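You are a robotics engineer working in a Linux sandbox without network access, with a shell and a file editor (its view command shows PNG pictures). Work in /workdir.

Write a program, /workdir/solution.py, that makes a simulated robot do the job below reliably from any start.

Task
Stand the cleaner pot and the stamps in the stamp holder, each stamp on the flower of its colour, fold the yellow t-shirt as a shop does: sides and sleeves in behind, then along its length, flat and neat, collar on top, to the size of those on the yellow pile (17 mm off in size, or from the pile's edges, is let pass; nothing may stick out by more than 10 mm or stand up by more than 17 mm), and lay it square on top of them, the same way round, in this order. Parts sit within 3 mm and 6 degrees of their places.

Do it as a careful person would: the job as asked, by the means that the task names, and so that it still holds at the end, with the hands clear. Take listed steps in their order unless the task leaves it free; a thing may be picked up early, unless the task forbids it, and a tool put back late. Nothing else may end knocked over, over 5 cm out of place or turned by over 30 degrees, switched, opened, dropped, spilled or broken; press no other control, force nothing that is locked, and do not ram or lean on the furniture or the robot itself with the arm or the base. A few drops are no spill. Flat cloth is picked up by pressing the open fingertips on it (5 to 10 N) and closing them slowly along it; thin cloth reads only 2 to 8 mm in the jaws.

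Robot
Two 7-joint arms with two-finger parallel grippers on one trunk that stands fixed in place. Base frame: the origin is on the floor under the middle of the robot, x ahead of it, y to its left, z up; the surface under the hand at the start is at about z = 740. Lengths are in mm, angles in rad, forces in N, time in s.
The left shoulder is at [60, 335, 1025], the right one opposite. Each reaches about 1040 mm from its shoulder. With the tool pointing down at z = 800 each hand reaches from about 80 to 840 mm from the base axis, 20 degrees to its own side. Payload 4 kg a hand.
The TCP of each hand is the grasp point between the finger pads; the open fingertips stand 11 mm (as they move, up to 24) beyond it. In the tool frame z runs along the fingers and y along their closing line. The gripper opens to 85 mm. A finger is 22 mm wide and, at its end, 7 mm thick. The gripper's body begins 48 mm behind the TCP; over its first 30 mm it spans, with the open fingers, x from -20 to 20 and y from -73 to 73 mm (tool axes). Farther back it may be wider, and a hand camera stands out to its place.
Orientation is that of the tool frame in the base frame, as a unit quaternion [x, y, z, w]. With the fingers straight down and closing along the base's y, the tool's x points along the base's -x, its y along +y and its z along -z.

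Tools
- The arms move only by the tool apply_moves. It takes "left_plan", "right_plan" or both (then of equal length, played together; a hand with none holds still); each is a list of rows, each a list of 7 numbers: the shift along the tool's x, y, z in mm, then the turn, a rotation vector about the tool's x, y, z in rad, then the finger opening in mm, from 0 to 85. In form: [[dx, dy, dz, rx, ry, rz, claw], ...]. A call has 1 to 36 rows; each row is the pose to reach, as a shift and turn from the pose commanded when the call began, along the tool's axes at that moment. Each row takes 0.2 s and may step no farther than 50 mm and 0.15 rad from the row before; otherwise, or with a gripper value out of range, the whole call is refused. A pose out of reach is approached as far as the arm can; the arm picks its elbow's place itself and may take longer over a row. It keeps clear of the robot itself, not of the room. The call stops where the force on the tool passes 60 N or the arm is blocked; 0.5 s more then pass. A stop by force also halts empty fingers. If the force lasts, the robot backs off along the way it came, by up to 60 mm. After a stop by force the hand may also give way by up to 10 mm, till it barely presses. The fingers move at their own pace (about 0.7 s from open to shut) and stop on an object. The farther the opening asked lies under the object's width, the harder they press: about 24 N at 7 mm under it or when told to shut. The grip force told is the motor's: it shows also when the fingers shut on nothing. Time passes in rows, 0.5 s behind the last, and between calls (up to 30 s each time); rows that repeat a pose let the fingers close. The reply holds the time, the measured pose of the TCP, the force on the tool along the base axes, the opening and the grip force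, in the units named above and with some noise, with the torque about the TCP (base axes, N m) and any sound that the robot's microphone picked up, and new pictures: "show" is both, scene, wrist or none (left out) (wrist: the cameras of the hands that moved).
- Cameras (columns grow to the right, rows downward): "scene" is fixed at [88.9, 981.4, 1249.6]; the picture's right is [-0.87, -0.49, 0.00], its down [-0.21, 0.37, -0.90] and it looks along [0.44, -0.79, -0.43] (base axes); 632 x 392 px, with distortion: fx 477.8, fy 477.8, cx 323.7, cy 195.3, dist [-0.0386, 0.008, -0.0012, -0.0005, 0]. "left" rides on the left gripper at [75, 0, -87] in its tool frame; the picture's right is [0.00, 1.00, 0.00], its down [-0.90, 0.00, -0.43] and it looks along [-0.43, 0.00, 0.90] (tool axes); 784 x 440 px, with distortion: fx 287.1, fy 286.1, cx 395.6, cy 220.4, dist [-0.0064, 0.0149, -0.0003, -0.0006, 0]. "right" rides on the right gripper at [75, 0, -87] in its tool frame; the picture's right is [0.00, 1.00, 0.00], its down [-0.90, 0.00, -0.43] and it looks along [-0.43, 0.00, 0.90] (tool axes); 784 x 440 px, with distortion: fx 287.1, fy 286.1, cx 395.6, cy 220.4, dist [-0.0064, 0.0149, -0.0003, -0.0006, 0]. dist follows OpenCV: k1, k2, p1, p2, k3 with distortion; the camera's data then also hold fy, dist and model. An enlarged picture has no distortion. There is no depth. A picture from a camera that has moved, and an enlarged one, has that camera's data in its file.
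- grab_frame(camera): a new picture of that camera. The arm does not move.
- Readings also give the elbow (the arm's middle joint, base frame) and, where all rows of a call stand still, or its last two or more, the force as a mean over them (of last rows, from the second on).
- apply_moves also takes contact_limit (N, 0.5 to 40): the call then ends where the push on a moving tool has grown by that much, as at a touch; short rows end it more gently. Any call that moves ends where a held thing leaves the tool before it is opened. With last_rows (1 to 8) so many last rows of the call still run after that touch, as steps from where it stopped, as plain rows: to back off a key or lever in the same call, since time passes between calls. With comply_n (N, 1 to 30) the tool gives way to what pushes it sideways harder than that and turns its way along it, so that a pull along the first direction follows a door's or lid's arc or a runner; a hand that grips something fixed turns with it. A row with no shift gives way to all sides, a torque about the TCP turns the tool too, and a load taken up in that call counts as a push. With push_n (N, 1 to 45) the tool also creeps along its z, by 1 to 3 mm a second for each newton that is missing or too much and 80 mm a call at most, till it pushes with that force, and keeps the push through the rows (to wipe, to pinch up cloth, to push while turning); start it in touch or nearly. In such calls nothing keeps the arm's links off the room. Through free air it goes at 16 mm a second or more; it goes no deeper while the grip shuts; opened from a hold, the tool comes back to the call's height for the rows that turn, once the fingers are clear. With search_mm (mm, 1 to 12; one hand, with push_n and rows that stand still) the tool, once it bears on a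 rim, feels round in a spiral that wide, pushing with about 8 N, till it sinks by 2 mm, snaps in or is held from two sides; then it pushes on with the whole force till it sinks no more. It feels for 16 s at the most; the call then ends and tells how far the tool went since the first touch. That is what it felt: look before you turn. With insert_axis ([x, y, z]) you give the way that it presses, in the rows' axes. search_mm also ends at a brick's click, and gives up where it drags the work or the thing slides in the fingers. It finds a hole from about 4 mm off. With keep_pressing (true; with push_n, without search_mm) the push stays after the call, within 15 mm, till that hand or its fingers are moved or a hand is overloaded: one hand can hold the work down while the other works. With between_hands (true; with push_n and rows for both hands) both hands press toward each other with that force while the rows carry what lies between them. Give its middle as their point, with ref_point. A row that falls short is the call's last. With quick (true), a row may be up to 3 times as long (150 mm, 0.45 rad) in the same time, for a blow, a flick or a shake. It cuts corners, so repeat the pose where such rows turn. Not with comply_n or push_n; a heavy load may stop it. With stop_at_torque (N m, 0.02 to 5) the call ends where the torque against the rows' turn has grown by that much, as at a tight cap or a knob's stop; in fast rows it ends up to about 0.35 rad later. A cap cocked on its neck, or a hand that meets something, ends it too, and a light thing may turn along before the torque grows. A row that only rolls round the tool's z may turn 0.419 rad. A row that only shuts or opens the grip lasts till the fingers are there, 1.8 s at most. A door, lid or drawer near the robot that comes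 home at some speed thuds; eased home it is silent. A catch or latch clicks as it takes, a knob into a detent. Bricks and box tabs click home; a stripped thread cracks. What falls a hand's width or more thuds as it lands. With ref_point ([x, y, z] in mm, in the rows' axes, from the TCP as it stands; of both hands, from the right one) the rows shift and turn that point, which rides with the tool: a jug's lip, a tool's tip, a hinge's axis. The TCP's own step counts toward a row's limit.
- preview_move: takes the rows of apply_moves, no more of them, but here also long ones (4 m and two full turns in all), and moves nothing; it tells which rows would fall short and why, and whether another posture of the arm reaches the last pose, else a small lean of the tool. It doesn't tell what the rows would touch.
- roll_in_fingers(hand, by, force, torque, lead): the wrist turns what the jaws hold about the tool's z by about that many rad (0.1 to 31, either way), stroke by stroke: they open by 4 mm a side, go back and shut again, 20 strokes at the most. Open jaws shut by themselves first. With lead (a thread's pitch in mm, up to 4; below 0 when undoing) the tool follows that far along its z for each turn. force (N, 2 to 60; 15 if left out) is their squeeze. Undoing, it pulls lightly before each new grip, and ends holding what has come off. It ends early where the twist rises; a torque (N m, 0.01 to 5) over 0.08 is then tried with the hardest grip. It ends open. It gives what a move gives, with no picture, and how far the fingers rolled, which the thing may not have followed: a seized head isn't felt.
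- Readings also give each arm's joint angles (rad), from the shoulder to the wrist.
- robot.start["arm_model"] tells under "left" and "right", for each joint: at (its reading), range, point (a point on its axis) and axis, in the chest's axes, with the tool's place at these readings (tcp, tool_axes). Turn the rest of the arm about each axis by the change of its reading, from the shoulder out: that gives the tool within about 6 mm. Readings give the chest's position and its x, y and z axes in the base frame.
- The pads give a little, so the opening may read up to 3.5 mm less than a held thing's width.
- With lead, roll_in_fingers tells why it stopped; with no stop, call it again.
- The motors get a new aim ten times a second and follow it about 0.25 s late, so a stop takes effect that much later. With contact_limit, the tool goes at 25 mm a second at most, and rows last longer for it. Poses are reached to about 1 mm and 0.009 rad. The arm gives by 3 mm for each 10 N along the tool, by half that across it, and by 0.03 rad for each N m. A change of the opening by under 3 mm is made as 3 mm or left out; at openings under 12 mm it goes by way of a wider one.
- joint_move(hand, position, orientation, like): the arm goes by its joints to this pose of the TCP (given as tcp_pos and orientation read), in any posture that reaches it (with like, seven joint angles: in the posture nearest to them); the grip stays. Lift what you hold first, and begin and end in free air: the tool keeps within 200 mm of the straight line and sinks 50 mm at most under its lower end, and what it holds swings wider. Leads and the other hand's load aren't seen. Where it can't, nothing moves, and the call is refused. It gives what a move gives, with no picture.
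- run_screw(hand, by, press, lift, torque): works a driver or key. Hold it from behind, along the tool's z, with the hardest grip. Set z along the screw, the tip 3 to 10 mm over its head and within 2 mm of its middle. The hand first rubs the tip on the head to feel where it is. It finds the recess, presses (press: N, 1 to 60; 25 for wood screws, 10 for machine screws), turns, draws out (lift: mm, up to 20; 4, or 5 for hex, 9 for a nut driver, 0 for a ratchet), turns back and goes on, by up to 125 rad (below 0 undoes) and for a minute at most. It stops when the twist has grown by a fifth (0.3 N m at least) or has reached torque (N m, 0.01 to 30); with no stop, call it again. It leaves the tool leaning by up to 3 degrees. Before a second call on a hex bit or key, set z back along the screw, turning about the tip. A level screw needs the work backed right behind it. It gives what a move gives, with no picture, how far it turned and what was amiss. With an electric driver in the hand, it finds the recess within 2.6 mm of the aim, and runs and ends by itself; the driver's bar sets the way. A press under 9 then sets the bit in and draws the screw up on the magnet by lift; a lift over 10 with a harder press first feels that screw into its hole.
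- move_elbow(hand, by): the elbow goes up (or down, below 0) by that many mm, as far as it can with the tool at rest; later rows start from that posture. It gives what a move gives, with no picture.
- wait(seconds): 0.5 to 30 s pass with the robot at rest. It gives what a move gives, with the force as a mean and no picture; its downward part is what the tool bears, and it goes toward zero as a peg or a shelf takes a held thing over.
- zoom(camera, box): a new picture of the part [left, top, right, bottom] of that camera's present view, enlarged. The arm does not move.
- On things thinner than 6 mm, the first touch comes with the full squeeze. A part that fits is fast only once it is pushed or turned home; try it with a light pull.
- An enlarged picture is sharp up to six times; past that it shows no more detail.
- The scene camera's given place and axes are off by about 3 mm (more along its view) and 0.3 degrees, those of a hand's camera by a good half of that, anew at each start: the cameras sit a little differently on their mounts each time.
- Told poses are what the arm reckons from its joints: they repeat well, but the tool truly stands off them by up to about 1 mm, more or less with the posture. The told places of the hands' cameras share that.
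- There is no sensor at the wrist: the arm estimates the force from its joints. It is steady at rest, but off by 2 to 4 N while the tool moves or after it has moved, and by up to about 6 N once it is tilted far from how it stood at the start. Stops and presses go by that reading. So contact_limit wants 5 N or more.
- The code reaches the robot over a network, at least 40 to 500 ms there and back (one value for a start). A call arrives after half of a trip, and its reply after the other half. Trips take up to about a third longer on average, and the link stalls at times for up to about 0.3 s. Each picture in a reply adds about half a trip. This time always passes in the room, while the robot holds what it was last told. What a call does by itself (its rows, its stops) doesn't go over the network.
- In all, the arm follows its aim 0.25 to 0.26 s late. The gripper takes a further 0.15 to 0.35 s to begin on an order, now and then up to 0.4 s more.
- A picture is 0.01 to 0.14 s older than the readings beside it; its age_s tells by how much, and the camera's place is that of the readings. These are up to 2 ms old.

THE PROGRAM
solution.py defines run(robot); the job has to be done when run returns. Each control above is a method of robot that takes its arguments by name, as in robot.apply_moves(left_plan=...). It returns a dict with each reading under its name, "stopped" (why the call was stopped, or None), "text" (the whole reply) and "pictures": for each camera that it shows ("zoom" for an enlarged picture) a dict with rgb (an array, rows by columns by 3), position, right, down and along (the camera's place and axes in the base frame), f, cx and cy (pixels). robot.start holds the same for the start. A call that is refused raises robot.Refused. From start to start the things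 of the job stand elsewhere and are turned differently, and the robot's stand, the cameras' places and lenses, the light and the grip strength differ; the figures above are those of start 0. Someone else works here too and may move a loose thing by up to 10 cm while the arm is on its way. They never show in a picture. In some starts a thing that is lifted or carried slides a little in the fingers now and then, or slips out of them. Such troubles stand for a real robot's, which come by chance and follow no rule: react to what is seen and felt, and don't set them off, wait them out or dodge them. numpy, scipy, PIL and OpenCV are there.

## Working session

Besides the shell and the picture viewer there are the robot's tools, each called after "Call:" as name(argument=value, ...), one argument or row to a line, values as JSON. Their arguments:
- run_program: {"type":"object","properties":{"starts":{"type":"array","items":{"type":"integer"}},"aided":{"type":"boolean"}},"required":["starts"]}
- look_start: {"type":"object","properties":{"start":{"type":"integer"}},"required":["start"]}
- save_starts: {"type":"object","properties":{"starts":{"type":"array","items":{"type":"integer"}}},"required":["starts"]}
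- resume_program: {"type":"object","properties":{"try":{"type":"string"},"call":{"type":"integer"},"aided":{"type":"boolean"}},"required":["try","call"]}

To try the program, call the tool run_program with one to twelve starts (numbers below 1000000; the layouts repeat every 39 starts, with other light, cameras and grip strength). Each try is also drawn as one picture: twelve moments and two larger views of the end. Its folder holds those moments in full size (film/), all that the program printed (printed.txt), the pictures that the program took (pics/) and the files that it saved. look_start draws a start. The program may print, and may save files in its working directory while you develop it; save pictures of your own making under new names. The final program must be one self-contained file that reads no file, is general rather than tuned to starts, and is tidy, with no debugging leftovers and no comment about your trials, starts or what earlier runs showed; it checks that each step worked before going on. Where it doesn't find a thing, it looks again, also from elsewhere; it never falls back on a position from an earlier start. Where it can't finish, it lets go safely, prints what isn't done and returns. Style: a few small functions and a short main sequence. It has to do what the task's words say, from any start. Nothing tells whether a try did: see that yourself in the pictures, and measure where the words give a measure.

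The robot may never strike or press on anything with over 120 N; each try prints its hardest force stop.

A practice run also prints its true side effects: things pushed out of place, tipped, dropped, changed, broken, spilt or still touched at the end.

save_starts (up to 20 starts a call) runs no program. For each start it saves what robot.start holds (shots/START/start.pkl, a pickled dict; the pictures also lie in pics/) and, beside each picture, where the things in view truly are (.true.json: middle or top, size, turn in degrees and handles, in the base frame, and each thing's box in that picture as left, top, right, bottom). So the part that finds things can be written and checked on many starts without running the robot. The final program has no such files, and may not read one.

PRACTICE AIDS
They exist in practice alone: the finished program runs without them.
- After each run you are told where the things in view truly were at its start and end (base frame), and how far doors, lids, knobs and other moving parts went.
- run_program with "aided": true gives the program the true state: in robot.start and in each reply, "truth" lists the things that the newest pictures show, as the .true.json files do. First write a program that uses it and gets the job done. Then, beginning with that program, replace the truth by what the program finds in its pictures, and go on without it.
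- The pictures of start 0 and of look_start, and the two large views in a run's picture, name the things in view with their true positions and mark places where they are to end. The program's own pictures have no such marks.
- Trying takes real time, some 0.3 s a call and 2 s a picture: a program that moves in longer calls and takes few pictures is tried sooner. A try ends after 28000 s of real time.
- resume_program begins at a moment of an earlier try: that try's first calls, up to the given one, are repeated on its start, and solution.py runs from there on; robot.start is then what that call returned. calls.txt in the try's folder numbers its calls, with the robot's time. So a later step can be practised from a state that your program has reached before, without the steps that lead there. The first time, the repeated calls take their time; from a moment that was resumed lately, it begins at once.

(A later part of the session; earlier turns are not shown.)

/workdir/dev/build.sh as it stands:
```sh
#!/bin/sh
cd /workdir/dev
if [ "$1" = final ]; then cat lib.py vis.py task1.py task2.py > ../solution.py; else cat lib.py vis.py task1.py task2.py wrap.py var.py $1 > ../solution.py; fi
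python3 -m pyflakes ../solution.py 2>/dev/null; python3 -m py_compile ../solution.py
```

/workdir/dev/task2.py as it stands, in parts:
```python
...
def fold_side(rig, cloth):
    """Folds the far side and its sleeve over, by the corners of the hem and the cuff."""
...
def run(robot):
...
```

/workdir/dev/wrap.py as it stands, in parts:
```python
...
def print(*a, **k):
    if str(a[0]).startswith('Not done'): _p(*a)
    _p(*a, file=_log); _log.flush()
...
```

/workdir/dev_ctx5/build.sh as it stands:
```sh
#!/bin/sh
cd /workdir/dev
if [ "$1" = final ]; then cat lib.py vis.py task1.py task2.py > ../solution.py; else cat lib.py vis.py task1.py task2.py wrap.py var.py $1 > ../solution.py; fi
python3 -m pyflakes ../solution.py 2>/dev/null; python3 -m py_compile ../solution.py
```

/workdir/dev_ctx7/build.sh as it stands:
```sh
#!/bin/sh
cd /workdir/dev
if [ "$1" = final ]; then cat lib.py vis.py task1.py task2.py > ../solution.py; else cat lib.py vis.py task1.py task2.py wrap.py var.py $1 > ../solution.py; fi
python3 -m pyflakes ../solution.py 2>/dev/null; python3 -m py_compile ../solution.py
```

```bash
cd /workdir && cat dev/task2.py
```

```text
# ---------------------------------------------------------------- folding the t-shirt

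FIRST_FOLD = 99  # from the t-shirt's middle line
WIDTH, LENGTH = 186, 220  # of the folded t-shirt


def find_pile(rig, near=None):
    """The place of the pile's top, heading for its collar; with near, it is looked for there alone."""
    for distance in (360, 420, 300):
        rough = near or rig.search(["right"], spot_pile, "yellow pile", (540, 400, 540))
        pile = fit_pile(rig.view("right", rough(), distance), rough)
        if pile:
            return pile
    raise Undone("the yellow pile cannot be made out")


def find_shirt(rig):
    """The place of the spread t-shirt: the middle of its hem, heading for the collar."""
    for hand in ("right", "left", "right"):
        rough = rig.search([hand], fit_shirt, "t-shirt", (600, 20, 600))
        shirt = fit_shirt(rig.view(hand, rough(-15), 600), rough)
        if shirt:
            return shirt.moved(SHIRT[0, 0])
    raise Undone("the t-shirt does not lie spread out")


def measure(rig, hand, place, length, across, pile, height=6):
    """Looks down on the cloth that runs ahead from a place."""
    middle = place.moved(length / 2, np.mean(across), height)
    cam = rig.view(hand, middle(), 1.35 * np.ptp(across) + 30)
    return Cloth(cloth_points(Plan(cam, middle, (length / 2 + 50, np.ptp(across) / 2 + 30), 1), pile), place)


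def follow(rig, path):
    return rig.go({h: [poses[h] for poses in path] for h in path[0]})


def pinch(rig, grips, inward=None, least=1.5, force=7, over=8):
    """Presses the open fingertips on the cloth and closes them; with inward, the inner finger stays put. Lets go of a poor hold."""
    rig.travel(**{h: rig.arms[h].eased(backed(p, 80)) for h, p in grips.items()})
    if rig.go({h: [backed(p, over + by) for by in (30, 10, 0)] for h, p in grips.items()}):
        plans, rows = {}, int(max(p[6] for p in grips.values()) / 4)
        for h, p in grips.items():
            sweep = np.sign(rig.in_tool(h, inward[h])[1]) * np.linalg.norm(inward[h]) if inward else 0
            closing = [(p[6] - w, w if w >= 12 else 0) for w in p[6] * np.r_[1 - steps(rows), 0, 0]]
            plans[h + "_plan"] = [[0, sweep * shut / 2, 0, 0, 0, 0, float(w)] for shut, w in [(0, p[6])] * (4 + over // 5) + closing]
        rig.claw.update(dict.fromkeys(grips, 0))
        if not rig.play(push_n=force, **plans):
            rig.go({h: [rig.at(h)] * 2 for h in grips})
        if holds(rig, grips, least):
            return True
    let_go(rig, grips, 26)
    return False


def holds(rig, hands, least):
    return all(least <= rig.width(h) < 14 for h in hands)


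def let_go(rig, hands, opening=18, wipe=None):
    """Opens the fingers and draws them off the cloth, sideways first by the wipe, which strokes a pinched edge flat."""
    at = {h: raised(rig.at(h), claw=opening) for h in hands}
    off = {h: rig.arms[h].eased(moved(p, wipe[h] if wipe else 0)) for h, p in at.items()}
    rig.go({h: [at[h], backed((at[h] + p) / 2, 1), backed(p, 6), backed(p, 25), rig.arms[h].eased(raised(backed(p, 25), 50))]
            for h, p in off.items()})


def swing(rig, ends, rises, n, check, opening, wipe):
    """Takes the cloth over an arc of n steps and lets go. If a hand has lost it at the step check, it is laid back."""
    starts = {h: rig.at(h) for h in ends}

    def on_arc(h, t):
        a, b = starts[h], ends[h]
        tip = a[:3] + (b - a)[:3] * (1 - np.cos(np.pi * t)) / 2 + rises[h] * np.sin(np.pi * t) * Z
        return np.r_[tip, (a + (b - a) * ease(1.3 * t))[3:6], 0]
    arc = [{h: rig.arms[h].eased(on_arc(h, t)) for h in ends} for t in steps(n)]
    follow(rig, arc[:check])
    held = holds(rig, ends, 1)
    follow(rig, arc[check:] if held else arc[check - 2::-1] + [{h: raised(p, 6) for h, p in starts.items()}])
    let_go(rig, ends, opening, wipe if held else {h: 20 * heading(bearing(starts[h] - ends[h])) for h in ends})
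    return held


def between(a, b, t):
    return Place(a() + (b() - a()) * t, a.angle + (b.angle - a.angle) * t)


def bar(rig, middle, lean=0, claw=0, way=None):
    """Poses for the hands at the two ends of the t-shirt's length, closing across it."""
    along, tilt = heading(middle.angle), lean * heading(middle.angle + 90)
    right = rig.arms["right"].eased(pose(middle(182), middle.angle + 180, claw, tilt), way)
    ahead = right[3:5] @ along[:2]
    aside = np.clip(ahead, max(ahead - 25, 0), max(ahead - 25, 28)) * along
    return dict(left=rig.arms["left"].eased(pose(middle(-182), middle.angle + 180, claw, tilt + aside), way), right=right)


def lay_face_down(rig, line, body, strip):
    """Lifts the t-shirt, held along its first fold, till it hangs, and lays it out face down with that side and sleeve on its back."""
    a, b = line.moved(0, 60 * body, 385), strip.moved(214, 275, 385)
    path = [bar(rig, between(a, b, s).moved(0, 60 * body * (ease(t) - 1), 381 * (ease(0.1 + 0.9 * t) - 1)), 35 * s)
            for t, s in zip(steps(26) * 26 / 12, ease(steps(26) * 1.25 - 0.25))]
    touch_down = [(275, 385)] * 3 + [(277, 367), (275, 353), (267, 340), (249, 325), (224, 305)]
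    lay_out = [(224 - 295 * t, 305 - 289 * t) for t in steps(12)] + [(-91, 12)]
    follow(rig, path + [bar(rig, strip.moved(214, v, z), 35) for v, z in touch_down + lay_out])
    let_go(rig, HANDS)


def turn_over(rig, strip):
    """Turns the spread t-shirt onto its face, which makes the first side fold."""
    for _ in range(3):
        line = find_shirt(rig).moved(216, FIRST_FOLD)
        if pinch(rig, bar(rig, line, claw=38, way=heading(line.angle))):
            return lay_face_down(rig, line, -1, strip)
    raise Undone("the t-shirt cannot be picked up")


def lay_again(rig, cloth, strip):
    """Takes the t-shirt up by its first fold, so that it hangs out smooth, and lays it out anew."""
    rear = cloth.corner(-1, -1)[0]
    a, b = (strip(u, cloth.span(1, u)[0] + 12) for u in (rear + 30, rear + 385))
    line = Place((a + b) / 2 + 4 * heading(strip.angle), bearing(b - a))
    if pinch(rig, bar(rig, line, claw=40, way=heading(line.angle)), dict.fromkeys(HANDS, heading(line.angle + 90)), over=14):
        lay_face_down(rig, line.moved(0, 16), 1, strip)


def lies_flat(cloth):
    """Whether the t-shirt lies with one side folded and the other spread out."""
    near, hem, cuff = cloth.corner(-1, -1), cloth.corner(-1, 1), cloth.corner(0.27, 0.96)
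    widths = [np.ptp(cloth.span(1, near[0] + u)) for u in (25, 110, 200)]
    return np.abs(np.r_[hem - near - (0, 255), cuff - near - (330, 340)]).max() < 25 and np.ptp(widths) < 14


def is_strip(cloth):
    """Whether the cloth is a straight strip as long as the t-shirt and as wide as the shirts on the pile."""
    length = cloth.span(0)[1]
    edges = np.array([cloth.span(1, u) for u in np.linspace(15, length - 45, 12)])
    return abs(length - 435) < 25 and np.abs(edges - np.outer(np.linspace(WIDTH - 6, WIDTH, 12), (-0.5, 0.5))).max() < 9


def fold_side(rig, cloth):
    """Folds the far side and its sleeve over, by the corners of the hem and the cuff."""
    strip, back = cloth.place, -heading(cloth.place.angle + 90)
    corners = cloth.corner(-1, 1) + (16, -3), cloth.corner(0.27, 0.96) - (2, 9)
    grips, ends, rises = {}, {}, {}
    for h, (u, v), yaw, claw, bend, z in zip(HANDS, corners, (strip.angle + 180, strip.angle + 344), (36, 36), (14, 37), (12, 18)):
        near = cloth.span(1, u)[0]
        grips[h] = rig.arms[h].eased(pose(strip(u, v), yaw, claw), heading(yaw + 180 + 16 * rig.arms[h].side), FULL_REACH)
        ends[h] = pose(strip(u, 2 * (near + WIDTH) + bend - v + claw / 2 - 18, z), yaw, 0, -40 * back)
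        rises[h] = 0.8 * (v - near - WIDTH)
    if pinch(rig, grips, dict.fromkeys(HANDS, back)):
        swing(rig, ends, rises, 14, 7, 18, dict(left=12 * back, right=24 * back))


def fold_sides(rig, strip, pile):
    """Works on the t-shirt that lies face down till both sides and sleeves are folded in. Gives the measured strip."""
    for _ in range(10):
        cloth = measure(rig, "right", strip, 450, (-110, 260), pile)
        if lies_flat(cloth):
            fold_side(rig, cloth)
        elif is_strip(folded := measure(rig, "right", strip, 450, (-125, 125), pile).squared()):
            return folded
        else:
            lay_again(rig, cloth, strip)
    raise Undone("the t-shirt's sides are not folded neatly")


def fold_length(rig, cloth, attempt):
    """Folds the collar end over onto the hem, by the edges of the shoulders; each attempt takes a deeper bite."""
    strip, collar, claw = cloth.place, cloth.span(0)[1], 40 + 4 * attempt
    grips, ends, inward = {}, {}, {}
    for h, v, splay, pull in (("right", 75, 0, (32, 5)), ("left", -75, 25, (39, -2))):
        inward[h], across = -heading(strip.angle - splay), heading(strip.angle - splay + 90)
        tip = strip(cloth.span(0, v - 7 * (h == "left"), 4)[1], v, 3) + (8 + 4 * attempt) * inward[h]
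        lean = max(0, grips["right"][3]) + 9 if grips else 0
        grips[h] = rig.arms[h].eased(pose(tip, strip.angle + 270 - splay, claw, (4 + 2 * attempt) * inward[h] + lean * across), across)
        u, v = strip.local(tip + claw / 2 * inward[h]) + pull
        lean = max(0, ends["right"][3]) + 16 if ends else 0
        ends[h] = rig.arms[h].eased(pose(strip(2 * (collar - LENGTH) - u, v, 22), strip.angle + 270 + splay, 0, (lean, 5)))
    wipe = dict.fromkeys(HANDS, -20 * heading(strip.angle))
    return pinch(rig, grips, inward, 2, 10, 15) and swing(rig, ends, dict.fromkeys(HANDS, 80), 18, 3, 24, wipe)


def measure_folded(rig, place, pile):
    return measure(rig, "left", place, LENGTH, (-125, 125), pile, 12).squared()


def fold_shirt(rig, holder, pile):
    """Folds the t-shirt on the free table between the holder and the pile. Gives it and how far its hem lies from the fold."""
    edge = rig.search(["right"], spot_edge, "table's edge", (540, 400, 540))
    strip = Place((max(480, edge + 129), min(holder(0, -92)[1] - 52, max(pile()[1] + 585, 190)), TABLE), -90)
    turn_over(rig, strip)
    for attempt in range(4):
        cloth = fold_sides(rig, strip, pile)
        if fold_length(rig, cloth, attempt):
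            packet = measure_folded(rig, cloth.place.moved(190, turn=180), pile)
            if abs(packet.span(0)[1] - LENGTH) < 40:
                return packet, packet.place.local(cloth.place())[0]
    raise Undone("the t-shirt cannot be folded along its length")


# ---------------------------------------------------------------- laying it on the pile

def corner_grip(arm, cloth, hem):
    """A pose for pinching all layers at a side of the collar end; the fingers point inward as far as the arm allows."""
    packet, side = cloth.place, arm.side
    front, inward = heading(packet.angle), -side * heading(packet.angle + 90)
    u = min(cloth.corner(1, side)[0], hem) - 20
    edge, shoulder = (cloth.span(1, at, 4)[int(side > 0)] for at in (u, hem + 10))
    bite = np.clip(side * (edge - shoulder) + 20, 26, 35)
    tip = packet(u, edge - side * bite, 4)
    return arm.easiest(pose(tip, packet.angle + 180, 2 * bite + 12, roll * inward + lean * front)
                       for limit, roll in ((24, 12), (45, 9), (55, 6)) for lean in TILTS[:2 * limit])


class Hold:
    """The folded t-shirt pinched at both sides of its collar end. Places are those of the middle of its folded edge."""

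    def __init__(self, rig, packet, most_lean):
        self.rig, self.arms, self.most_lean = rig, rig.arms, most_lean
        self.leans = {h: rig.at(h)[3:5] @ heading(packet.angle)[:2] for h in HANDS}
        self.grips = {h: packet.local(rig.at(h)[:3]) + (4 - 0.7 * self.leans[h], 3 * arm.side) for h, arm in self.arms.items()}
        self.hang = np.mean([u for u, _ in self.grips.values()])

    def poses(self, place, u, z, slope=0.0):
        """The hands lean with the cloth as far as that keeps the left wrist off the right shoulder; a slanting hand stays higher."""
        front, left = heading(place.angle), heading(place.angle + 90)
        cos, sin = np.cos(slope), np.sin(slope)
        tips = {h: place(u + (at - self.hang) * cos, v, z + (at - self.hang) * sin) for h, (at, v) in self.grips.items()}
        for more in np.arange(self.most_lean, -13, -2) * sin:
            tilts = {h: (max(12, self.leans[h] * cos) + more) * front - 14 * arm.side * left for h, arm in self.arms.items()}
            poses = {h: arm.eased(pose(tips[h], place.angle + 180, 0, tilts[h]), reach=FULL_REACH) for h, arm in self.arms.items()}
            if self.arms["left"].wrist(poses["left"])[0] > 175:
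                break
        return {h: raised(p, max(np.hypot(*p[3:5]) - 25, 0) / 5 * cos) for h, p in poses.items()}

    def carry(self, source, goal):
        """Lifts the t-shirt till it hangs and, if both pinches hold, takes it over the goal."""
        a, b = source.moved(15, 0, self.hang + 80), goal.moved(-10, 0, self.hang + 45)
        rise = [self.poses(source, 15 + (self.hang - 10) * np.cos(t), 10 + (self.hang + 70) * np.sin(t), t)
                for t in steps(9) * np.pi / 2]
        return (follow(self.rig, rise) and holds(self.rig, HANDS, 5)
                and follow(self.rig, [self.poses(between(a, b, t), 0, 0, np.pi / 2) for t in ease(steps(20))]))

    def lay(self, place):
        """Lays the hanging t-shirt down from its folded edge on and draws it straight."""
        descent = [self.poses(place, (self.hang - 35) * t - 10, self.hang + 45 - (self.hang + 15) * t, np.pi / 2 * (1 - t))
                   for t in np.r_[0, 0, steps(12)]]
        follow(self.rig, descent + [self.poses(place, self.hang - 45 * (1 - t), 30 - 8 * t) for t in steps(6)])

    def release(self, place, hands):
        down = self.poses(place, self.hang, 14)
        self.rig.go({h: raised(down[h], 11 * np.sin(np.radians(abs(down[h][3:5] @ heading(place.angle)[:2])))) for h in hands}, step=8)
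        let_go(self.rig, hands, 30, {h: 14 * self.arms[h].side * heading(place.angle + 90) for h in hands})


def stack(rig, cloth, hem, pile, most_lean):
    """Draws the folded t-shirt onto the pile by its collar end; the right hand goes on alone where the left cannot follow."""
    if not pinch(rig, {h: corner_grip(arm, cloth, hem) for h, arm in rig.arms.items()}, None, 5, 12, 30):
        return False
    hold = Hold(rig, cloth.place, most_lean)
    goals = [pile.moved(-LENGTH / 2 - 4 - 0.67 * short, 3 + 0.74 * short) for short in range(0, 100, 5)]
    goal = next((g for g in goals if np.hypot(*hold.poses(g, hold.hang, 22)["left"][3:5]) < 60), goals[-1])
    arrived = hold.carry(cloth.place, goal)
    end = goal if arrived else cloth.place
    hold.lay(end)
    if arrived and goal is not goals[0]:
        let_go(rig, ["left"], 26, dict(left=12 * heading(goal.angle + 90)))
        end = goals[0].moved(6, 3)
        rig.go({"right": hold.poses(end, hold.hang, 24)["right"]}, step=8)
        hold.release(end, ["right"])
    else:
        hold.release(end, HANDS)
    return arrived


def pat(rig, pile):
    """Presses the side folds of the t-shirt on the pile flat with the shut fingers."""
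    spots = [rig.arms["right"].eased(pose(pile(u, v, 10), pile.angle + 180, 0)) for v in (61, -65) for u in (70, 32, -6, -44, -80)]
    rig.travel(right=raised(spots[0], 65))
    for p in spots:
        rig.go({"right": [raised(p, 65), raised(p, 28)]})
        rig.go({"right": p}, contact_limit=12)
        rig.go({"right": raised(p, 65)})


def lies_square(rig, pile):
    """Whether the top t-shirt shows its print the same way round as the pile and has its edges at the pile's."""
    cam, top = rig.view("right", pile(), 380, pile.angle + 180), pile.moved(z=22)
    cloth = Cloth(cloth_points(Plan(cam, top, (170, 150), 1)), top)
    score, flower = fit_print(Plan(cam, top.moved(-60), (80, 80), 1), range(-12, 13, 2))
    edges = np.r_[cloth.span(0), cloth.span(1)] - np.outer(PILE, (-0.5, 0.5)).ravel()
    return score > 0.38 and np.abs(np.r_[edges, top.local(flower()) + (60, 0)]).max() < 17


def slide_nearer(rig, packet, pile):
    """Slides the folded t-shirt toward the pile, under the open fingertips, till both hands can take it without leaning far."""
    by = packet.place()[1] - max(pile()[1] + 190, -85)
    if by < 40:
        return packet
    goal = packet.place.moved(-by)
    drag(rig, "right", rig.arms["right"].eased(pose(packet.place(40, 0, 8), packet.place.angle + 180, 85)), goal() - packet.place(), 7)
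    return measure_folded(rig, goal, pile)


def lay_on_pile(rig, packet, hem, pile):
    packet = slide_nearer(rig, packet, pile)
    for most_lean in (28, 20, 10, 0):
        pile = find_pile(rig, pile)
        if stack(rig, packet, hem, pile, most_lean):
            pat(rig, pile)
            if not lies_square(rig, pile):
                raise Undone("the t-shirt does not lie square on the pile")
            return
        packet = measure_folded(rig, packet.place, pile)
    raise Undone("the t-shirt cannot be lifted onto the pile")


# ---------------------------------------------------------------- the job

def clear_hands(rig):
    """Sets down by touch whatever the hands still hold and takes them out of the way."""
    for hand in HANDS:
        if rig.claw[hand] == 0 and rig.width(hand) > 1.5:
            rig.go({hand: raised(rig.at(hand), TABLE - rig.at(hand)[2])}, step=4, contact_limit=8)
            let_go(rig, [hand], min(rig.width(hand) + 25, 85))
    with suppress(Undone):
        rig.travel()


def run(robot):
    rig, to_do = Rig(robot), ["fill the stamp holder", "fold the t-shirt", "lay it on the pile", "check the stamp holder"]
    try:
        for hand, arm in rig.arms.items():
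            rig.jump(hand, arm.parked)
        holder = Holder(rig)
        fill_holder(rig, holder)
        to_do.pop(0)
        pile = find_pile(rig)
        packet, hem = fold_shirt(rig, holder.place, pile)
        to_do.pop(0)
        lay_on_pile(rig, packet, hem, pile)
        to_do.pop(0)
        fill_holder(rig, holder)
        print("Done.")
    except Exception as reason:
        print(f"Not done: {', '.join(to_do)} ({reason})")
    clear_hands(rig)
```

```bash
cd /workdir && cat dev/lib.py
```

```text
"""Stands the cleaner pot and the stamps in their holder, folds the yellow t-shirt and lays it on the yellow pile.

Everything is found with the hand cameras, and each step is checked by sight or touch before the next one.
Lengths are in mm and angles in degrees, in the base frame.
"""
from collections import Counter
from contextlib import suppress
from itertools import count

import cv2
import numpy as np
from scipy.optimize import least_squares, linear_sum_assignment
from scipy.spatial.transform import Rotation

HANDS = ("left", "right")
Z = np.array([0.0, 0.0, 1.0])
DOWN = Rotation.from_quat([0, 1, 0, 0])
FINGER, WRIST = 24.0, 309.0  # from the TCP to the shut fingertips and to the wrist joint
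UPPER_ARM, FOREARM = 420.8, 314.3
EASY_REACH, FULL_REACH = 715, 728  # from the shoulder to the wrist
EYE, SIGHT = np.array([75.0, 0.0, -111.0]), np.array([-0.2, 0.0, 0.98])  # from the fingertips, in tool axes
TILTS = sorted(np.arange(-60, 66, 1.0), key=lambda t: abs(t - 0.1))
TABLE, CLEAR = 740.0, 850.0  # heights of the table and of free air above what stands on it


class Undone(Exception):
    """A step cannot be finished."""


# ---------------------------------------------------------------- poses and arms

def heading(angle):
    return np.array([np.cos(np.radians(angle)), np.sin(np.radians(angle)), 0.0])


def bearing(v):
    return np.degrees(np.arctan2(v[1], v[0]))


def wrap(angle, period=360):
    return (angle + period / 2) % period - period / 2


def ease(t):
    t = np.clip(t, 0, 1)
    return t * t * (3 - 2 * t)


def steps(n):
    return np.arange(1, n + 1) / n


def pose(tip, yaw, claw, tilt=(0, 0)):
    """Fingertip place, tilt (the way the fingers point off the vertical, degrees), yaw (0: camera at -x) and opening."""
    return np.r_[tip, tilt[0], tilt[1], yaw, claw].astype(float)


def raised(p, by=0.0, claw=None):
    return np.r_[p[:3] + by * Z, p[3:6], p[6] if claw is None else claw]


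def moved(p, by):
    return np.r_[p[:3] + by, p[3:]]


def backed(p, by, claw=None):
    return np.r_[p[:3] - by * axis_of(p), p[3:6], p[6] if claw is None else claw]


def turn_of(p):
    return Rotation.from_rotvec(np.radians([p[4], -p[3], 0])) * Rotation.from_euler("z", p[5], degrees=True) * DOWN


def axis_of(p):
    angle = np.radians(np.hypot(p[3], p[4]))
    return np.r_[np.radians(p[3:5]) * np.sinc(angle / np.pi), -np.cos(angle)]


def tcp_of(p):
    return p[:3] - FINGER * axis_of(p)


class Arm:
    """What an arm can reach, and how."""

    def __init__(self, start, hand):
        m = start["arm_model"][hand]
        self.side = 1 if hand == "left" else -1
        self.at, self.limit = np.array(m["at"]), np.array(m["range"])
        self.point, self.axis = np.array(m["point"]) + start["chest position"], np.array(m["axis"])
        self.tcp, self.axes = np.array(m["tcp"]) + start["chest position"], np.array(m["tool_axes"]).T
        self.shoulder = self.point[1]
        self.parked = pose((420, 560 * self.side, 1000), 180, 85)

    def forward(self, q):
        turns = Rotation.from_rotvec(self.axis * (q - self.at)[:, None]).as_matrix()
        r, t, joints = np.eye(3), np.zeros(3), []
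        for turn, p in zip(turns, self.point):
            joints.append(r @ p + t)
            t = t + r @ (p - turn @ p)
            r = r @ turn
        return r @ self.tcp + t, r @ self.axes, np.array(joints)

    def wrist(self, p):
        return p[:3] - (WRIST + FINGER) * axis_of(p)

    def middle_yaw(self, p):
        return bearing(self.wrist(p) - self.shoulder) + 180

    def posture(self, p, swivel=15.0):
        """Joint angles for a pose, with the elbow up and a little outward."""
        want = turn_of(p).as_matrix()
        along = self.wrist(p) - self.shoulder
        out = heading(bearing(along) + 90 * self.side)
        up = np.cross(along / np.linalg.norm(along), out) * self.side
        normal = out * np.cos(np.radians(swivel)) - up * np.sin(np.radians(swivel))

        def miss(q):
            tcp, axes, joints = self.forward(q)
            return np.r_[tcp - tcp_of(p), 200 * (axes - want).ravel(), 0.03 * (joints[3] - joints[1]) @ normal]
        low, high = self.limit[:, 0] + 0.06, self.limit[:, 1] - 0.06
        low[3] = 0.25
        roll = -self.side * np.radians(wrap(p[5] - self.middle_yaw(p)))
        seed = np.clip([-np.radians(bearing(along)) * self.side, 0.7, 0, 1.2, 0, 1.2, roll], low + 0.01, high - 0.01)
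        return least_squares(miss, seed, bounds=(low, high), max_nfev=40).x

    def strain(self, p, reach=EASY_REACH):
        """How far a pose lies outside the arm's comfortable range; not above 0 within it."""
        along, axis = self.wrist(p) - self.shoulder, axis_of(p)
        d, out = np.linalg.norm(along), heading(bearing(along))
        slope = np.arccos(np.clip((d * d + FOREARM ** 2 - UPPER_ARM ** 2) / (2 * d * FOREARM), -1, 1)) - np.arcsin(along[2] / d)
        bend = np.arccos(np.clip((out * np.cos(slope) - Z * np.sin(slope)) @ axis, -1, 1))
        pitch = np.arctan2(-axis[2], axis @ out) - slope
        return max(d - reach, 275 - d, 300 * (bend - 1.9), 300 * (0.2 - pitch), 2 * (abs(p[5] - self.middle_yaw(p)) - 160))

    def easiest(self, poses, reach=EASY_REACH):
        """The first pose that the arm reaches well, else the one that strains it least."""
        tried = []
        for p in poses:
            tried.append((self.strain(p, reach), p))
            if tried[-1][0] <= 0:
                break
        return min(tried, key=lambda t: t[0])[1]

    def eased(self, p, way=None, reach=EASY_REACH):
        """The pose with the least extra tilt (along way, else along the arm) that the arm reaches well."""
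        way = heading(bearing(p[:3] - self.shoulder)) if way is None else way
        return self.easiest((p + np.r_[0, 0, 0, tilt * way[:2], 0, 0] for tilt in TILTS), reach)

    def viewpoint(self, centre, distance, yaw=180):
        """A pose that has a point in the upper half of the picture, clear of the fingers, seen as steeply as the arm allows."""
        way = heading(bearing(centre - self.shoulder))
        turns = (pose((0, 0, 0), yaw, 85, tilt * way - 11 * heading(yaw)) for tilt in TILTS)
        return self.easiest(np.r_[centre - turn_of(p).apply(EYE + distance * SIGHT), p[3:]] for p in turns)


class Rig:
    """The robot with its latest readings, moved by poses."""

    def __init__(self, robot):
        self.robot, self.read = robot, dict(robot.start)
        self.arms = {h: Arm(robot.start, h) for h in HANDS}
        self.mounts = {h: self.mount(h, robot.start["pictures"][h]) for h in HANDS}
        self.gains, self.nearer = {}, dict.fromkeys(HANDS, 0.0)
        self.claw = {h: float(np.clip(self.read[h + "_width"], 0, 85)) for h in HANDS}

    def take(self, reply):
        self.read.update(reply)
        return reply

    def width(self, hand):
        return self.read[hand + "_width"]

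    def in_tool(self, hand, way):
        return Rotation.from_quat(self.read[hand + "_orientation"]).inv().apply(way)

    def mount(self, hand, cam):
        axes = {k: self.in_tool(hand, cam[k]) for k in ("right", "down", "along")}
        return dict(cam, position=self.in_tool(hand, np.subtract(cam["position"], self.read[hand + "_tcp_pos"])), **axes)

    def at(self, hand):
        turn = Rotation.from_quat(self.read[hand + "_orientation"])
        z, arm = turn.apply(Z), self.arms[hand]
        tilt = heading(bearing(z)) * np.degrees(np.arccos(np.clip(-z[2], -1, 1)))
        x = (Rotation.from_rotvec(np.radians([-tilt[1], tilt[0], 0])) * turn).apply([-1, 0, 0])
        p = pose(self.read[hand + "_tcp_pos"] + FINGER * z, bearing(x), self.claw[hand], tilt)
        near = arm.middle_yaw(p) - arm.side * np.degrees(self.read[hand + "_joint angles"][6])
        p[5] = near + wrap(p[5] - near)
        return p

    def rows(self, hand, poses):
        back = Rotation.from_quat(self.read[hand + "_orientation"]).inv()
        start = self.read[hand + "_tcp_pos"]
        return [np.r_[back.apply(tcp_of(p) - start), (back * turn_of(p)).as_rotvec(), p[6]].tolist() for p in poses]

    def play(self, **call):
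        try:
            reply = self.take(self.robot.apply_moves(**call))
        except self.robot.Refused:
            self.take(self.robot.wait(seconds=0.5))
            return False
        return not reply["stopped"] and "out of reach" not in reply["text"]

    def go(self, ways, step=46.0, **options):
        """Takes the hands through their lists of poses, together. False if they were stopped or fell short."""
        ways = {h: np.atleast_2d(w) for h, w in ways.items()}
        tracks = {h: [self.at(h)] for h in ways}
        for i in range(max(map(len, ways.values()))):
            legs = {h: (tracks[h][-1], w[min(i, len(w) - 1)]) for h, w in ways.items()}
            n = max(max(np.linalg.norm(tcp_of(b) - tcp_of(a)) / step, np.linalg.norm((b - a)[3:6]) / 7.5) for a, b in legs.values())
            for h, (a, b) in legs.items():
                tracks[h] += [np.r_[(a + (b - a) * t)[:6], b[6]] for t in steps(max(1, int(np.ceil(n))))]
        for i in range(1, len(next(iter(tracks.values()))), 36):
            self.claw.update({h: t[i:i + 36][-1][6] for h, t in tracks.items()})
            if not self.play(**{h + "_plan": self.rows(h, t[i:i + 36]) for h, t in tracks.items()}, **options):
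                return False
        return True

    def jump(self, hand, p):
        try:
            self.take(self.robot.joint_move(hand=hand, position=tcp_of(p).tolist(), orientation=turn_of(p).as_quat().tolist(),
                                            like=self.arms[hand].posture(p).tolist()))
        except self.robot.Refused:
            pass
        return self.go({hand: p})

    def over(self, hand, p):
        return self.arms[hand].eased(raised(p, max(CLEAR - p[2], 0)))

    def travel(self, **goals):
        """Takes hands to their poses above the things on the table; a hand without a goal gets out of the way first."""
        in_way = any(h not in goals and np.abs(self.at(h) - a.parked)[:6].max() > 20 for h, a in self.arms.items())
        for group in ({h: raised(a.parked, claw=self.claw[h]) for h, a in self.arms.items() if in_way}, goals):
            ways = {h: [raised(self.over(h, self.at(h)), claw=p[6]), self.over(h, p), p] for h, p in group.items()}
            if ways and not self.go(ways):
                self.go({h: self.arms[h].eased(raised(self.at(h), 50)) for h in group})
                if not all(self.jump(h, self.over(h, p)) and self.go({h: p}) for h, p in group.items()):
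                    raise Undone("an arm cannot get to its place")

    def look(self, hand, centre=None, radius=None):
        """A picture from a hand's camera; with a centre and a radius, of that part alone."""
        if centre is None:
            cam = self.robot.grab_frame(camera=hand)["pictures"][hand]
            self.gains.setdefault(hand, white_balance(cam["rgb"]))
        else:
            mount, point = self.mounts[hand], self.in_tool(hand, centre - self.read[hand + "_tcp_pos"])
            size = np.array(mount["rgb"].shape[1::-1])
            middle = np.clip(project(mount, point), 20, size - 20)
            half = radius * mount["f"] / np.linalg.norm(point - mount["position"])
            corners = np.clip([middle - half, middle + half], 0, size)
            cam = self.robot.zoom(camera=hand, box=corners.astype(int).ravel().tolist())["pictures"]["zoom"]
        position = cam["position"] + self.nearer[hand] * np.array(cam["along"])
        return dict(cam, position=position, gain=exposed(cam["rgb"], self.gains[hand]), claw=self.claw[hand])

    def view(self, hand, centre, distance, yaw=180):
        self.travel(**{hand: self.arms[hand].viewpoint(np.asarray(centre, float), distance, yaw)})
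        return self.look(hand)

    def search(self, hands, spot, what, first=(630, 335, 580), skip=0):
        """Looks over the table from one place after another until spot finds something in a picture."""
        places = first, (760, 335, 540), (440, 335, 520), (600, 40, 600), (440, 40, 520), (460, 560, 420), (620, 260, 400)
        for x, y, distance in np.roll(places, -skip, 0):
            for hand in hands:
                found = spot(self.view(hand, (x, y * self.arms[hand].side, TABLE), distance))
                if found is not None:
                    return found
        raise Undone(f"the {what} is nowhere to be seen")


# ---------------------------------------------------------------- seeing

def project(cam, pts):
    d = np.asarray(pts, float) - cam["position"]
    z = np.maximum(d @ cam["along"], 1e-3)
    x, y = d @ cam["right"] / z, d @ cam["down"] / z
    k1, k2, p1, p2, k3 = cam.get("dist", np.zeros(5))
    r2 = np.minimum(x * x + y * y, 4.0)
    s = 1 + r2 * (k1 + r2 * (k2 + r2 * k3))
    return np.stack([cam["cx"] + cam["f"] * (x * s + 2 * p1 * x * y + p2 * (r2 + 2 * x * x)),
                     cam["cy"] + cam.get("fy", cam["f"]) * (y * s + p1 * (r2 + 2 * y * y) + 2 * p2 * x * y)], -1)
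```

```bash
cd /workdir && cat dev/mock.py && cat dev/wrap.py
```

```text
"""Kinematic dry run (vision replaced by truth, no physics): exceptions, strain, hand spacing. mock.py N.. ; env PILE=dx,dy,angle"""
import sys,os,json,inspect,collections
sys.path.insert(0,'/workdir/dev'); os.chdir('/tmp')
exec(''.join(open(f'/workdir/dev/{f}.py').read() for f in ('lib','vis','task1','task2')))
from common import load
np.set_printoptions(precision=0,suppress=True,linewidth=200)
PILES={1:(558,-306,-18),3:(495,-541,23),6:(512,-522,14),10:(475,-477,-8),11:(499,-545,-22),14:(534,-474,7),16:(489,-556,15),12:(612,-565,22),27:(571,-552,-18),4:(575,-456),8:(415,-313),9:(455,-300),17:(519,-502,-8),18:(591,-323,15),21:(519,-497,-13),26:(427,-479,-9),32:(471,-427),34:(479,-421,-9),0:(490,-423),2:(499,-511),5:(414,-280,5),7:(490,-391,19),13:(629,-352,-13),15:(530,-450),23:(656,-569,15),24:(636,-485,-25),31:(501,-329),37:(564,-310),38:(479,-368)}
if os.path.exists('/workdir/dev/piles.json'): PILES.update({int(k):v for k,v in json.load(open('/workdir/dev/piles.json')).items()})
class Mock:
    class Refused(Exception): pass
    def __init__(s,n):
        s.start,s.T=load(n); s.lay=json.load(open('/workdir/dev/layouts.json'))[str(n)]; s.n=n
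        s.r=dict(s.start,stopped=None,text=''); s.arms={h:Arm(s.start,h) for h in HANDS}; s.worst=collections.defaultdict(float); s.w=6; s.close={}
    def set(s,h,p,R):
        s.r[h+'_tcp_pos']=list(p); s.r[h+'_orientation']=list(R.as_quat()); s.r[h+'_joint angles']=[0]*7
    def apply_moves(s,**k):
        where='/'.join(f.function for f in inspect.stack(0)[::-1][3:-1] if f.function not in('go','follow','run','fold_shirt','fill_holder','stand_in_holder','<genexpr>')); body={}
        for h in HANDS:
            rows=np.array(k.get(h+'_plan',[[0]*6+[s.r[h+'_width']]]*len(k.get('left_plan') or k['right_plan']))); assert len(rows)<=36
            d=np.diff(np.vstack([np.zeros(7),rows]),axis=0); assert np.linalg.norm(d[:,:3],axis=1).max()<=50.01,d
            R=Rotation.from_quat(s.r[h+'_orientation']); p=np.array(s.r[h+'_tcp_pos']); arm=s.arms[h]; body[h]=[]
            for r in rows:
                Q=R*Rotation.from_rotvec(r[3:6]); z=Q.apply(Z); c=p+R.apply(r[:3]); tilt=heading(bearing(z))*np.degrees(np.arccos(min(1,-z[2])))
                x=(Rotation.from_rotvec(np.radians([-tilt[1],tilt[0],0]))*Q).apply([-1,0,0]); P_=pose(c+24*z,bearing(x),0,tilt); P_[5]=arm.middle_yaw(P_)+wrap(P_[5]-arm.middle_yaw(P_))
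                if h+'_plan' in k:
                    for key,v in (('strain',arm.strain(P_)-12),('roll',abs(wrap(P_[5]-arm.middle_yaw(P_)))-150),('tilt',np.hypot(*tilt[:2])-55)): s.worst[where,h,key]=max(s.worst[where,h,key],v)
                body[h].append(c+Q.apply([(0,0,10),(0,30,-60),(0,-30,-60),(60,0,-95),(0,0,-120),(0,0,-180),(0,0,-240),(0,0,-309)]))
            if h+'_plan' in k: s.set(h,p+R.apply(rows[-1,:3]),R*Rotation.from_rotvec(rows[-1,3:6])); s.r[h+'_width']=max(s.w,rows[-1,6])
        if 'left_plan' in k: s.worst[where,'','wx']=max(s.worst[where,'','wx'],max(172-b[-1][0] if b[-1][1]<-100 else 0 for b in body['left']))
        rad=np.array([12,25,25,35,42,45,48,60])
        gap=min((np.linalg.norm(a[:,None]-b[None],axis=2)-rad[:,None]-rad[None]).min() for a,b in zip(*body.values()))
        s.worst[where,'','near']=max(s.worst[where,'','near'],25-gap)
        s.r['time']+=.5+.2*len(rows); return dict(s.r)
    def joint_move(s,hand,position,orientation,like): s.set(hand,position,Rotation.from_quat(orientation)); return dict(s.r)
def rect(place,poly):
    U,V=np.meshgrid(np.arange(-20,470.,1.5),np.arange(-130,270.,1.5),indexing='ij')
    m=cv2.fillPoly(np.zeros(U.shape,np.uint8),[((np.array(poly)+(20,130))/1.5)[:,::-1].astype(np.int32)],1)>0
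    return Cloth(place(U[m],V[m]),place)
def main(n):
    global spot_edge,spot_holder,fit_outline,read_labels,spot_shared_patch,spot_pile,fit_pile,fit_shirt,measure,lies_square
    lies_square=lambda *a:True
    M=Mock(n); xs,ys=M.lay[:2]; H=Place((xs+45,ys+400,740)); at={}
    pl=[float(v) for v in os.environ['PILE'].split(',')] if 'PILE' in os.environ else None
    pile=Place((xs+pl[0],ys+pl[1],775),pl[2]) if pl else Place((*PILES.get(n,(xs-80,ys-380))[:2],775),(*PILES.get(n,(0,0)),0)[2])
    Rig.look=lambda *a,**k:dict(along=-Z); spot_holder=lambda c:H; spot_edge=lambda c:xs+45-314; fit_outline=lambda c,s,p,*a,**k:(1,p)
    read_labels=lambda c,p:(1-abs(p.angle),['purple','pink','orange','red','blue','green'],p); spot_shared_patch=lambda *a:Place((xs-190,ys-250,740) if xs<650 else (xs-130,ys+200,740))
    def spot(t,c,h):
        M.w=t.width; k=next((v for k,v in M.T.items() if k.startswith('cleaner' if t.is_pot else t.name)),None) or dict(centre=[xs+200,ys-300] if t.is_pot else [xs-150,ys+400],yaw=-90)
        at[t.name]=Place((*k['centre'][:2],740),k['yaw']+90); return at[t.name]
    done=set(); global insert; i0=insert
    def insert(rig,t,h): r=i0(rig,t,h); done.add(t.name); return r
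    Thing.stands_at=lambda t,c,p:t.name in done
    Thing.spot=spot; Thing.fit=lambda t,c,near,rough=False:Place(near.origin,at[t.name].angle) if rough else near
    def pile_(c): M.w=6; return pile
    spot_pile=pile_; fit_pile=lambda c,r:pile; fit_shirt=lambda c,r=None:Place((xs,ys,740),9)
    def measure(rig,hand,place,length,across,pile,height=6):
        rig.view(hand,place(length/2,np.mean(across),height),1.35*np.ptp(across)+30)
        if length<300: return rect(place,[(0,-92),(0,92),(215,92),(215,70),(224,53),(215,0),(224,-53),(215,-70),(215,-92)])
        if across[1]<200: return rect(place,[(5,-95),(5,88),(425,88),(430,70),(440,50),(430,0),(440,-55),(415,-95)])
        return rect(place,[(5,-100),(4,155),(264,155),(252,194),(346,242),(412,130),(455,45),(440,-8),(455,-60),(425,-92)])
    global pinch
    p0=pinch
    def pinch(rig,g,*a,**k):
        if os.environ.get('V'): print('  ',{h:(p[:6],rig.arms[h].wrist(p)) for h,p in g.items()})
        return p0(rig,g,*a,**k)
    run(M); pinch=p0; insert=i0; print(n,(xs,ys),pile.origin[:2],'t',round(M.r['time']),{'.'.join(k):round(v) for k,v in M.worst.items() if v>0})
for n in map(int,sys.argv[1:]): main(n)


# ---- dev wrapper
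import time, pickle, inspect, functools
np.set_printoptions(precision=1, suppress=True, linewidth=220)
T0 = time.time(); _p = print; _log = open('log.txt', 'w'); REC = []; G = {}; P = {}
def print(*a, **k):
    if str(a[0]).startswith('Not done'): _p(*a)
    _p(*a, file=_log); _log.flush()
KEY = {(400, 541): 0, (552, 621): 1, (398, 452): 2, (386, 388): 3, (401, 403): 4, (333, 562): 5, (352, 396): 6, (336, 517): 7, (444, 577): 8, (433, 594): 9, (376, 505): 10, (349, 375): 11, (464, 371): 12, (514, 565): 13, (415, 442): 14, (444, 487): 15, (379, 442): 16, (468, 467): 17, (503, 541): 18, (480, 456): 19, (457, 510): 20, (379, 431): 21, (307, 425): 22, (536, 365): 23, (520, 453): 24, (426, 487): 25, (304, 340): 26, (409, 368): 27, (493, 490): 28, (313, 452): 29, (482, 420): 30, (515, 540): 31, (413, 539): 32, (472, 506): 33, (330, 434): 34, (410, 354): 35, (416, 332): 36, (567, 612): 37, (372, 547): 38}
def layout(robot):
    t = next((t for t in robot.start.get('truth') or [] if t['name'].startswith('red')), None)
    return KEY[min(KEY, key=lambda k: np.linalg.norm(np.array(k) - t['centre'][:2]))] if t else -1
def short(x):
    if isinstance(x, Place): return f'P({x.origin[0]:.1f},{x.origin[1]:.1f},{x.origin[2]:.0f},{x.angle:.1f})'
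    if isinstance(x, Thing): return x.name
    if isinstance(x, Cloth):
        if x.span(1)[1] < 180: x = x.squared()
        r, f = x.span(0)
        return f'Cloth {short(x.place)} area {len(x.uv)} u {r:.0f}..{f:.0f} v ' + ' '.join('%.0f:%.0f..%.0f' % (u, *x.span(1, u)) for u in np.linspace(r + 15, f - 45, 5)) + ' ends ' + ' '.join('%d:%.0f..%.0f' % (v, *x.span(0, v, 4)) for v in (-74, 0, 74))
    if isinstance(x, (tuple, list)): return '(' + ' '.join(map(short, x)) + ')'
    if isinstance(x, dict): return '{cam}' if 'rgb' in x else '{' + ' '.join(f'{k}:{short(v)}' for k, v in x.items()) + '}'
    if isinstance(x, (float, np.floating)): return f'{x:.2f}'
    return '' if isinstance(x, (Rig, Holder)) else str(x)
def stage(): return '/'.join(f.function for f in inspect.stack(0)[::-1] if f.function in STAGES)
def traced(name, owner=None, args=False, after=None):
    f = getattr(owner, name) if owner else globals()[name]
    @functools.wraps(f)
    def g(*a, **k):
        r = f(*a, **k); rig = G['rig']
        print(f"[{rig.read['time']:.0f}s {time.time()-T0:.0f}r #{G['n']}] {name}", short(a) if args else '', '->', short(r), after(rig, *a) if after else '')
        return r
    setattr(owner, name, g) if owner else globals().__setitem__(name, g)
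STAGES = ('find_pile', 'find_shirt', 'measure', 'stack', 'search', 'held_place', 'pick', 'insert', 'find', 'fold_shirt', 'bring_nearer', 'lacks', 'rescue', 'advance', 'set_down', 'transfer', 'lies_square', 'pat', 'carry', 'lay', 'fold_length', 'fold_side', 'lay_on_pile', 'slide_nearer')
class Spy:
    def __init__(s, robot): s.r = robot; s.start = robot.start; s.Refused = robot.Refused
    def __getattr__(s, name):
        def call(**k):
            G['n'] += 1
            try: r = getattr(s.r, name)(**k)
            except s.Refused as e: print('  !! refused', f"#{G['n']}", name, stage(), str(e)[:200]); raise
            if r.get('truth'): G['truth'] = r['truth']
            odd = [l[:230] for l in r['text'].split('\n') if 'out of reach' in l]
            if (r.get('stopped') and 'contact_limit' not in k) or odd: print('  !!', f"#{G['n']}", name, stage(), r.get('stopped'), odd, r['left_elbow'], r['right_elbow'], r['left_tcp_pos'], r['right_tcp_pos'])
            return r
        return call
_look = Rig.look
def look(self, hand, centre=None, radius=None):
    cam = _look(self, hand, centre, radius)
    REC.append(dict(tag=stage(), n=G['n'], hand=hand, cam=cam, truth=G.pop('truth', None), at=self.at(hand), width=self.width(hand))); G['last'] = REC[-1]
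    pickle.dump(REC[-1], open('rec.pkl', 'ab'))
    return cam
Rig.look = look
_init = Rig.__init__
def init(self, robot): _init(self, robot); G['rig'] = self
Rig.__init__ = init
def true_of(word, full=False):
    t = next((t for t in G['last']['truth'] or [] if t['name'].startswith(word)), None)
    return t and (t if full else [t[k] for k in (('top_z',) if 'corners' in t else ('centre', 'yaw', 'tilt'))])
def snap(rig, c, r=300, word=''):
    cam = rig.robot.start['pictures']['scene']; m = project(cam, c); k = r * cam["f"] / np.linalg.norm(np.asarray(c) - cam["position"]); h, w = cam["rgb"].shape[:2]
    z = rig.robot.zoom(camera="scene", box=[int(max(0, m[0] - k)), int(max(0, m[1] - k * .62)), int(min(w, m[0] + k)), int(min(h, m[1] + k * .62))])
    T = G.pop('truth', None); pickle.dump(dict(tag='snap', n=G['n'], cam=z['pictures']['zoom'], truth=T), open('rec.pkl', 'ab'))
    if word and not any(t['name'].startswith(word) for t in T or []): rig.robot.grab_frame(camera='left'); T = G.pop('truth', None)
    return next((t for t in T or [] if t['name'].startswith(word)), None)
hands_of = lambda rig, *a: ' '.join(f'{h[0]}{rig.at(h)[:6]} w{rig.width(h)}' for h in HANDS)
traced('fit', Thing, after=lambda rig, t, *a: (t.name, true_of('cleaner' if t.is_pot else t.name)))
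traced('refit', Holder, after=lambda rig, h, *a: (short(h.place), round(rig.nearer['left'], 1), true_of('stamp holder')))
traced('search', Rig); traced('lower', after=lambda rig, r, h, p, a: ((rig.at(h) - p)[:6], rig.width(h)))
_lift = lift
def lift(rig, hand, thing):
    if not stage().endswith('rescue'): return _lift(rig, hand, thing)
    a = rig.at(hand); rig.look(hand); rig.go({hand: [raised(a, claw=0)] * 2}); w = rig.width(hand); rig.look(hand); rig.claw[hand] = a[6]
    r = _lift(rig, hand, thing); rig.look(hand); print('lift', a[:6], w, rig.width(hand), r is not None, true_of('cleaner' if thing.is_pot else thing.name)); return r
traced('lacks', Holder); traced('spot_fallen', Thing, after=lambda rig, t, *a: (t.name, true_of('cleaner' if t.is_pot else t.name)))
traced('reach_round', after=lambda rig, r, h, a: (h, a, rig.at(h)[2] - a[2])); traced('drag', after=lambda rig, r, h, a, by, f: (h, a, by))
for n in ('insert', 'rescue', 'bring_nearer', 'find_shirt', 'lies_flat', 'is_strip', 'lay_again', 'held_place'): traced(n)
traced('find_pile', after=lambda *a: true_of('folded')); traced('measure', after=lambda *a: true_of('yellow'))
_pinch = pinch
def pinch(rig, grips, *a, **k): G['grips'] = grips; return _pinch(rig, grips, *a, **k)
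traced('holds', after=lambda rig, *a: ' '.join(f'{h[0]} aim{p[3:]} got{(rig.at(h) - p)[:3]} w{rig.width(h)} elb{np.array(rig.read[h + "_elbow"]).astype(int)}' for h, p in G['grips'].items()))
traced('follow', after=hands_of); 
def stereo(rig, hand, centre, tag, radius=160, yaw=180):
    arm = rig.arms[hand]; p = arm.viewpoint(centre, 330, yaw); cams = []
    for d in ((0, 0, 0), (-20, 60, 0), (-20, -60, 0), (-70, 0, 0)):
        rig.travel(**{hand: arm.eased(moved(p, d))}); cams.append(_look(rig, hand, centre, radius))
    T = G.pop('truth', None); pickle.dump(dict(tag=tag, n=G['n'], cams=cams, centre=centre, truth=T), open('stereo.pkl', 'ab'))
    t = next((t for t in T or [] if t['name'].startswith('yellow')), None); print('stereo', tag, t and t['top_z'])
def cloth_at(rig, tag, centre, r):
    pile = G['pile']; t = snap(rig, centre, r, 'yellow')
    if t: print(tag, pile.local(t['corners']).ravel(), 'hem', pile.local(t['own_corners'][:2]).ravel(), 'neck', pile.local(t['neck']), t['top_z'])
_stack = stack
def stack(rig, cloth, hem, pile, *a): G['pile'] = pile; return _stack(rig, cloth, hem, pile, *a)
_carry = Hold.carry
def carry(s, *a): r = _carry(s, *a); cloth_at(s.rig, 'hang', G['pile'](-100, 0, 90), 220); return r
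Hold.carry = carry
def pile_now(rig, tag):
    if not P.get('watch') or 'stack' not in stage(): return
    rig.robot.grab_frame(camera='scene'); T = G.pop('truth', None) or []
    print('watch', tag, [t['centre'][:2] for t in T if t['name'].startswith('folded')], np.array(rig.read['left_ft_force']), np.array(rig.read['right_ft_force']), hands_of(rig))
_go = Rig.go
def go(rig, ways, *a, **k):
    if P.get('watch') and 'stack' in stage() and 'pile' in G and np.linalg.norm(np.atleast_2d(list(ways.values())[0])[-1][:2] - G['pile']()[:2]) < 200 and 'carry' not in stage():
        ways = {h: np.atleast_2d(w) for h, w in ways.items()}; n = len(next(iter(ways.values())))
        for a_, b_ in ([(0, 8), (8, 14), (14, 17), (17, 20)] if n == 20 else [(0, n)]):
            r = _go(rig, {h: w[a_:b_] for h, w in ways.items()}, *a, **k); pile_now(rig, f'{list(ways)} {a_}:{b_}')
        return r
    return _go(rig, ways, *a, **k)
Rig.go = go
_pat = pat
def pat(rig, pile):
    rig.travel(); cloth_at(rig, 'first', pile(), 170); _pat(rig, pile); rig.travel(); cloth_at(rig, 'patted', pile(), 170)
    if P.get('stereo'): stereo(rig, 'right', pile(0, 0, 30), 'patted')
traced('lies_square')
_travel = Rig.travel; RNG = np.random.default_rng(int(time.time() * 1e3) % 2**31); DROPPED = set()
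def travel(rig, **goals):
    f = next((f for f in inspect.stack(0) if f.function in ('insert', 'bring_nearer')), None)
    for h, p in goals.items():
        if f and P.get('drops') and rig.claw[h] == 0 and rig.width(h) > 15 and (name := f.frame.f_locals['thing'].name) not in DROPPED:
            if h == 'left' or not P.get('near'): DROPPED.add(name)
            if (RNG.random() < P['drops'] or name == 'pot') and not (P.get('near') and h == 'right'):
                a = rig.over(h, rig.at(h)); m = a + (rig.over(h, p) - a) * RNG.uniform(0.3, 1); m[3:5] += RNG.uniform(10, 45) * heading(RNG.uniform(0, 360))[:2]; m = rig.arms[h].eased(m)
                if P.get('near') and h == 'left':
                    H = f.frame.f_locals['holder'].place; d = 95 + RNG.uniform(22, 45) + 8 * (name == 'pot'); s = RNG.uniform(-70, 70)
                    m[:3] = H(*((-d, s) if RNG.random() < .4 else (s, d)), 72); m[3:5] = a[3:5] + RNG.uniform(45, 55) * heading(a[5] + 180 * (RNG.random() < .5))[:2]; m = rig.arms[h].eased(m); a = [a, raised(m, 50)]
                    rig.go({h: a}); a = m
                rig.go({h: [a, m]}); rig.go({h: [raised(m, claw=70)] * 3}); print('DROP', name, m)
    _travel(rig, **goals)
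Rig.travel = travel
_fold_shirt = fold_shirt
def fold_shirt(rig, holder, pile):
    if P.get('drops'): raise Undone('drops only')
    return _fold_shirt(rig, holder, pile)
_swing = swing
def swing(rig, ends, *a):
    h = P.pop(stage().split('/')[-1], None)
    if h:
        p = rig.at(h); rig.go({h: [raised(p, 4, 20)] * 3 + [raised(p, 28, 20)] + [raised(p, 28, 0)] * 4}); print('SLIP', stage(), h, rig.width(h))
        _at = rig.at; first = [h]
        rig.at = lambda k: (first.pop() and p) if first and k == h else _at(k)
    r = _swing(rig, ends, *a); rig.__dict__.pop('at', None); print('swing', stage(), r); return r
_run = run
def run(robot):
    G['n'] = 0; pickle.dump(dict(robot.start), open('start.pkl', 'wb')); n = layout(robot); P.update(VAR.get(n, {})); print('layout', n, P)
    try: _run(Spy(robot))
    except Exception: import traceback; print(traceback.format_exc()); _p('CRASH', traceback.format_exc()[-200:]); return
```

```bash
cd /workdir && python3 - <<'E'
import re
s=open('dev/mock.py').read()
s=s.replace("        if across[1]<200: return rect","        if across[1]<200 or state: return rect")
s=s.replace("    global pinch\n","    global pinch,fold_side\n    state=[]; f0=fold_side\n    def fold_side(*a): f0(*a); state.append(1)\n")
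s=s.replace("run(M); pinch=p0;","run(M); pinch=p0; fold_side=f0;")
open('dev/mock.py','w').write(s)
E
timeout 500 python3 dev/mock.py 0 23 5 2>&1 | tail -8; sh dev/build.sh; python3 -c "print([ (n,n%39) for n in (2501,2503,2508,2519,2510,2497,2540,2542,2558,2523,2507,2522)])"
```

```text
Done.
0 (576, 1) [ 490. -423.] t 353 {'lay_on_pile/stack/carry/play.left.roll': 8, 'lay_on_pile/stack/lay/play.left.strain': 1}
Done.
23 (726, -149) [ 656. -569.] t 343 {'fold_sides/fold_side/fold_side/pinch/pinch/play.left.strain': 1, 'lay_on_pile/stack/carry/play.left.strain': 1, 'lay_on_pile/stack/carry/play.left.roll': 0, 'lay_on_pile/stack/carry/play.left.tilt': 11, 'lay_on_pile/stack/lay/play.left.strain': 1, 'lay_on_pile/stack/lay/play.left.tilt': 11, 'lay_on_pile/stack/let_go/play.left.strain': 17, 'lay_on_pile/stack/let_go/play.left.tilt': 4, 'lay_on_pile/pat/travel/play.left.strain': 18, 'lay_on_pile/pat/travel/play.left.tilt': 3}
Done.
5 (526, 51) [ 414. -280.] t 333 {'fold_length/swing/play..near': 7, 'fold_length/swing/let_go/play..near': 1, 'lay_on_pile/stack/carry/play.left.roll': 8}
[(2501, 5), (2503, 7), (2508, 12), (2519, 23), (2510, 14), (2497, 1), (2540, 5), (2542, 7), (2558, 23), (2523, 27), (2507, 11), (2522, 26)]
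```

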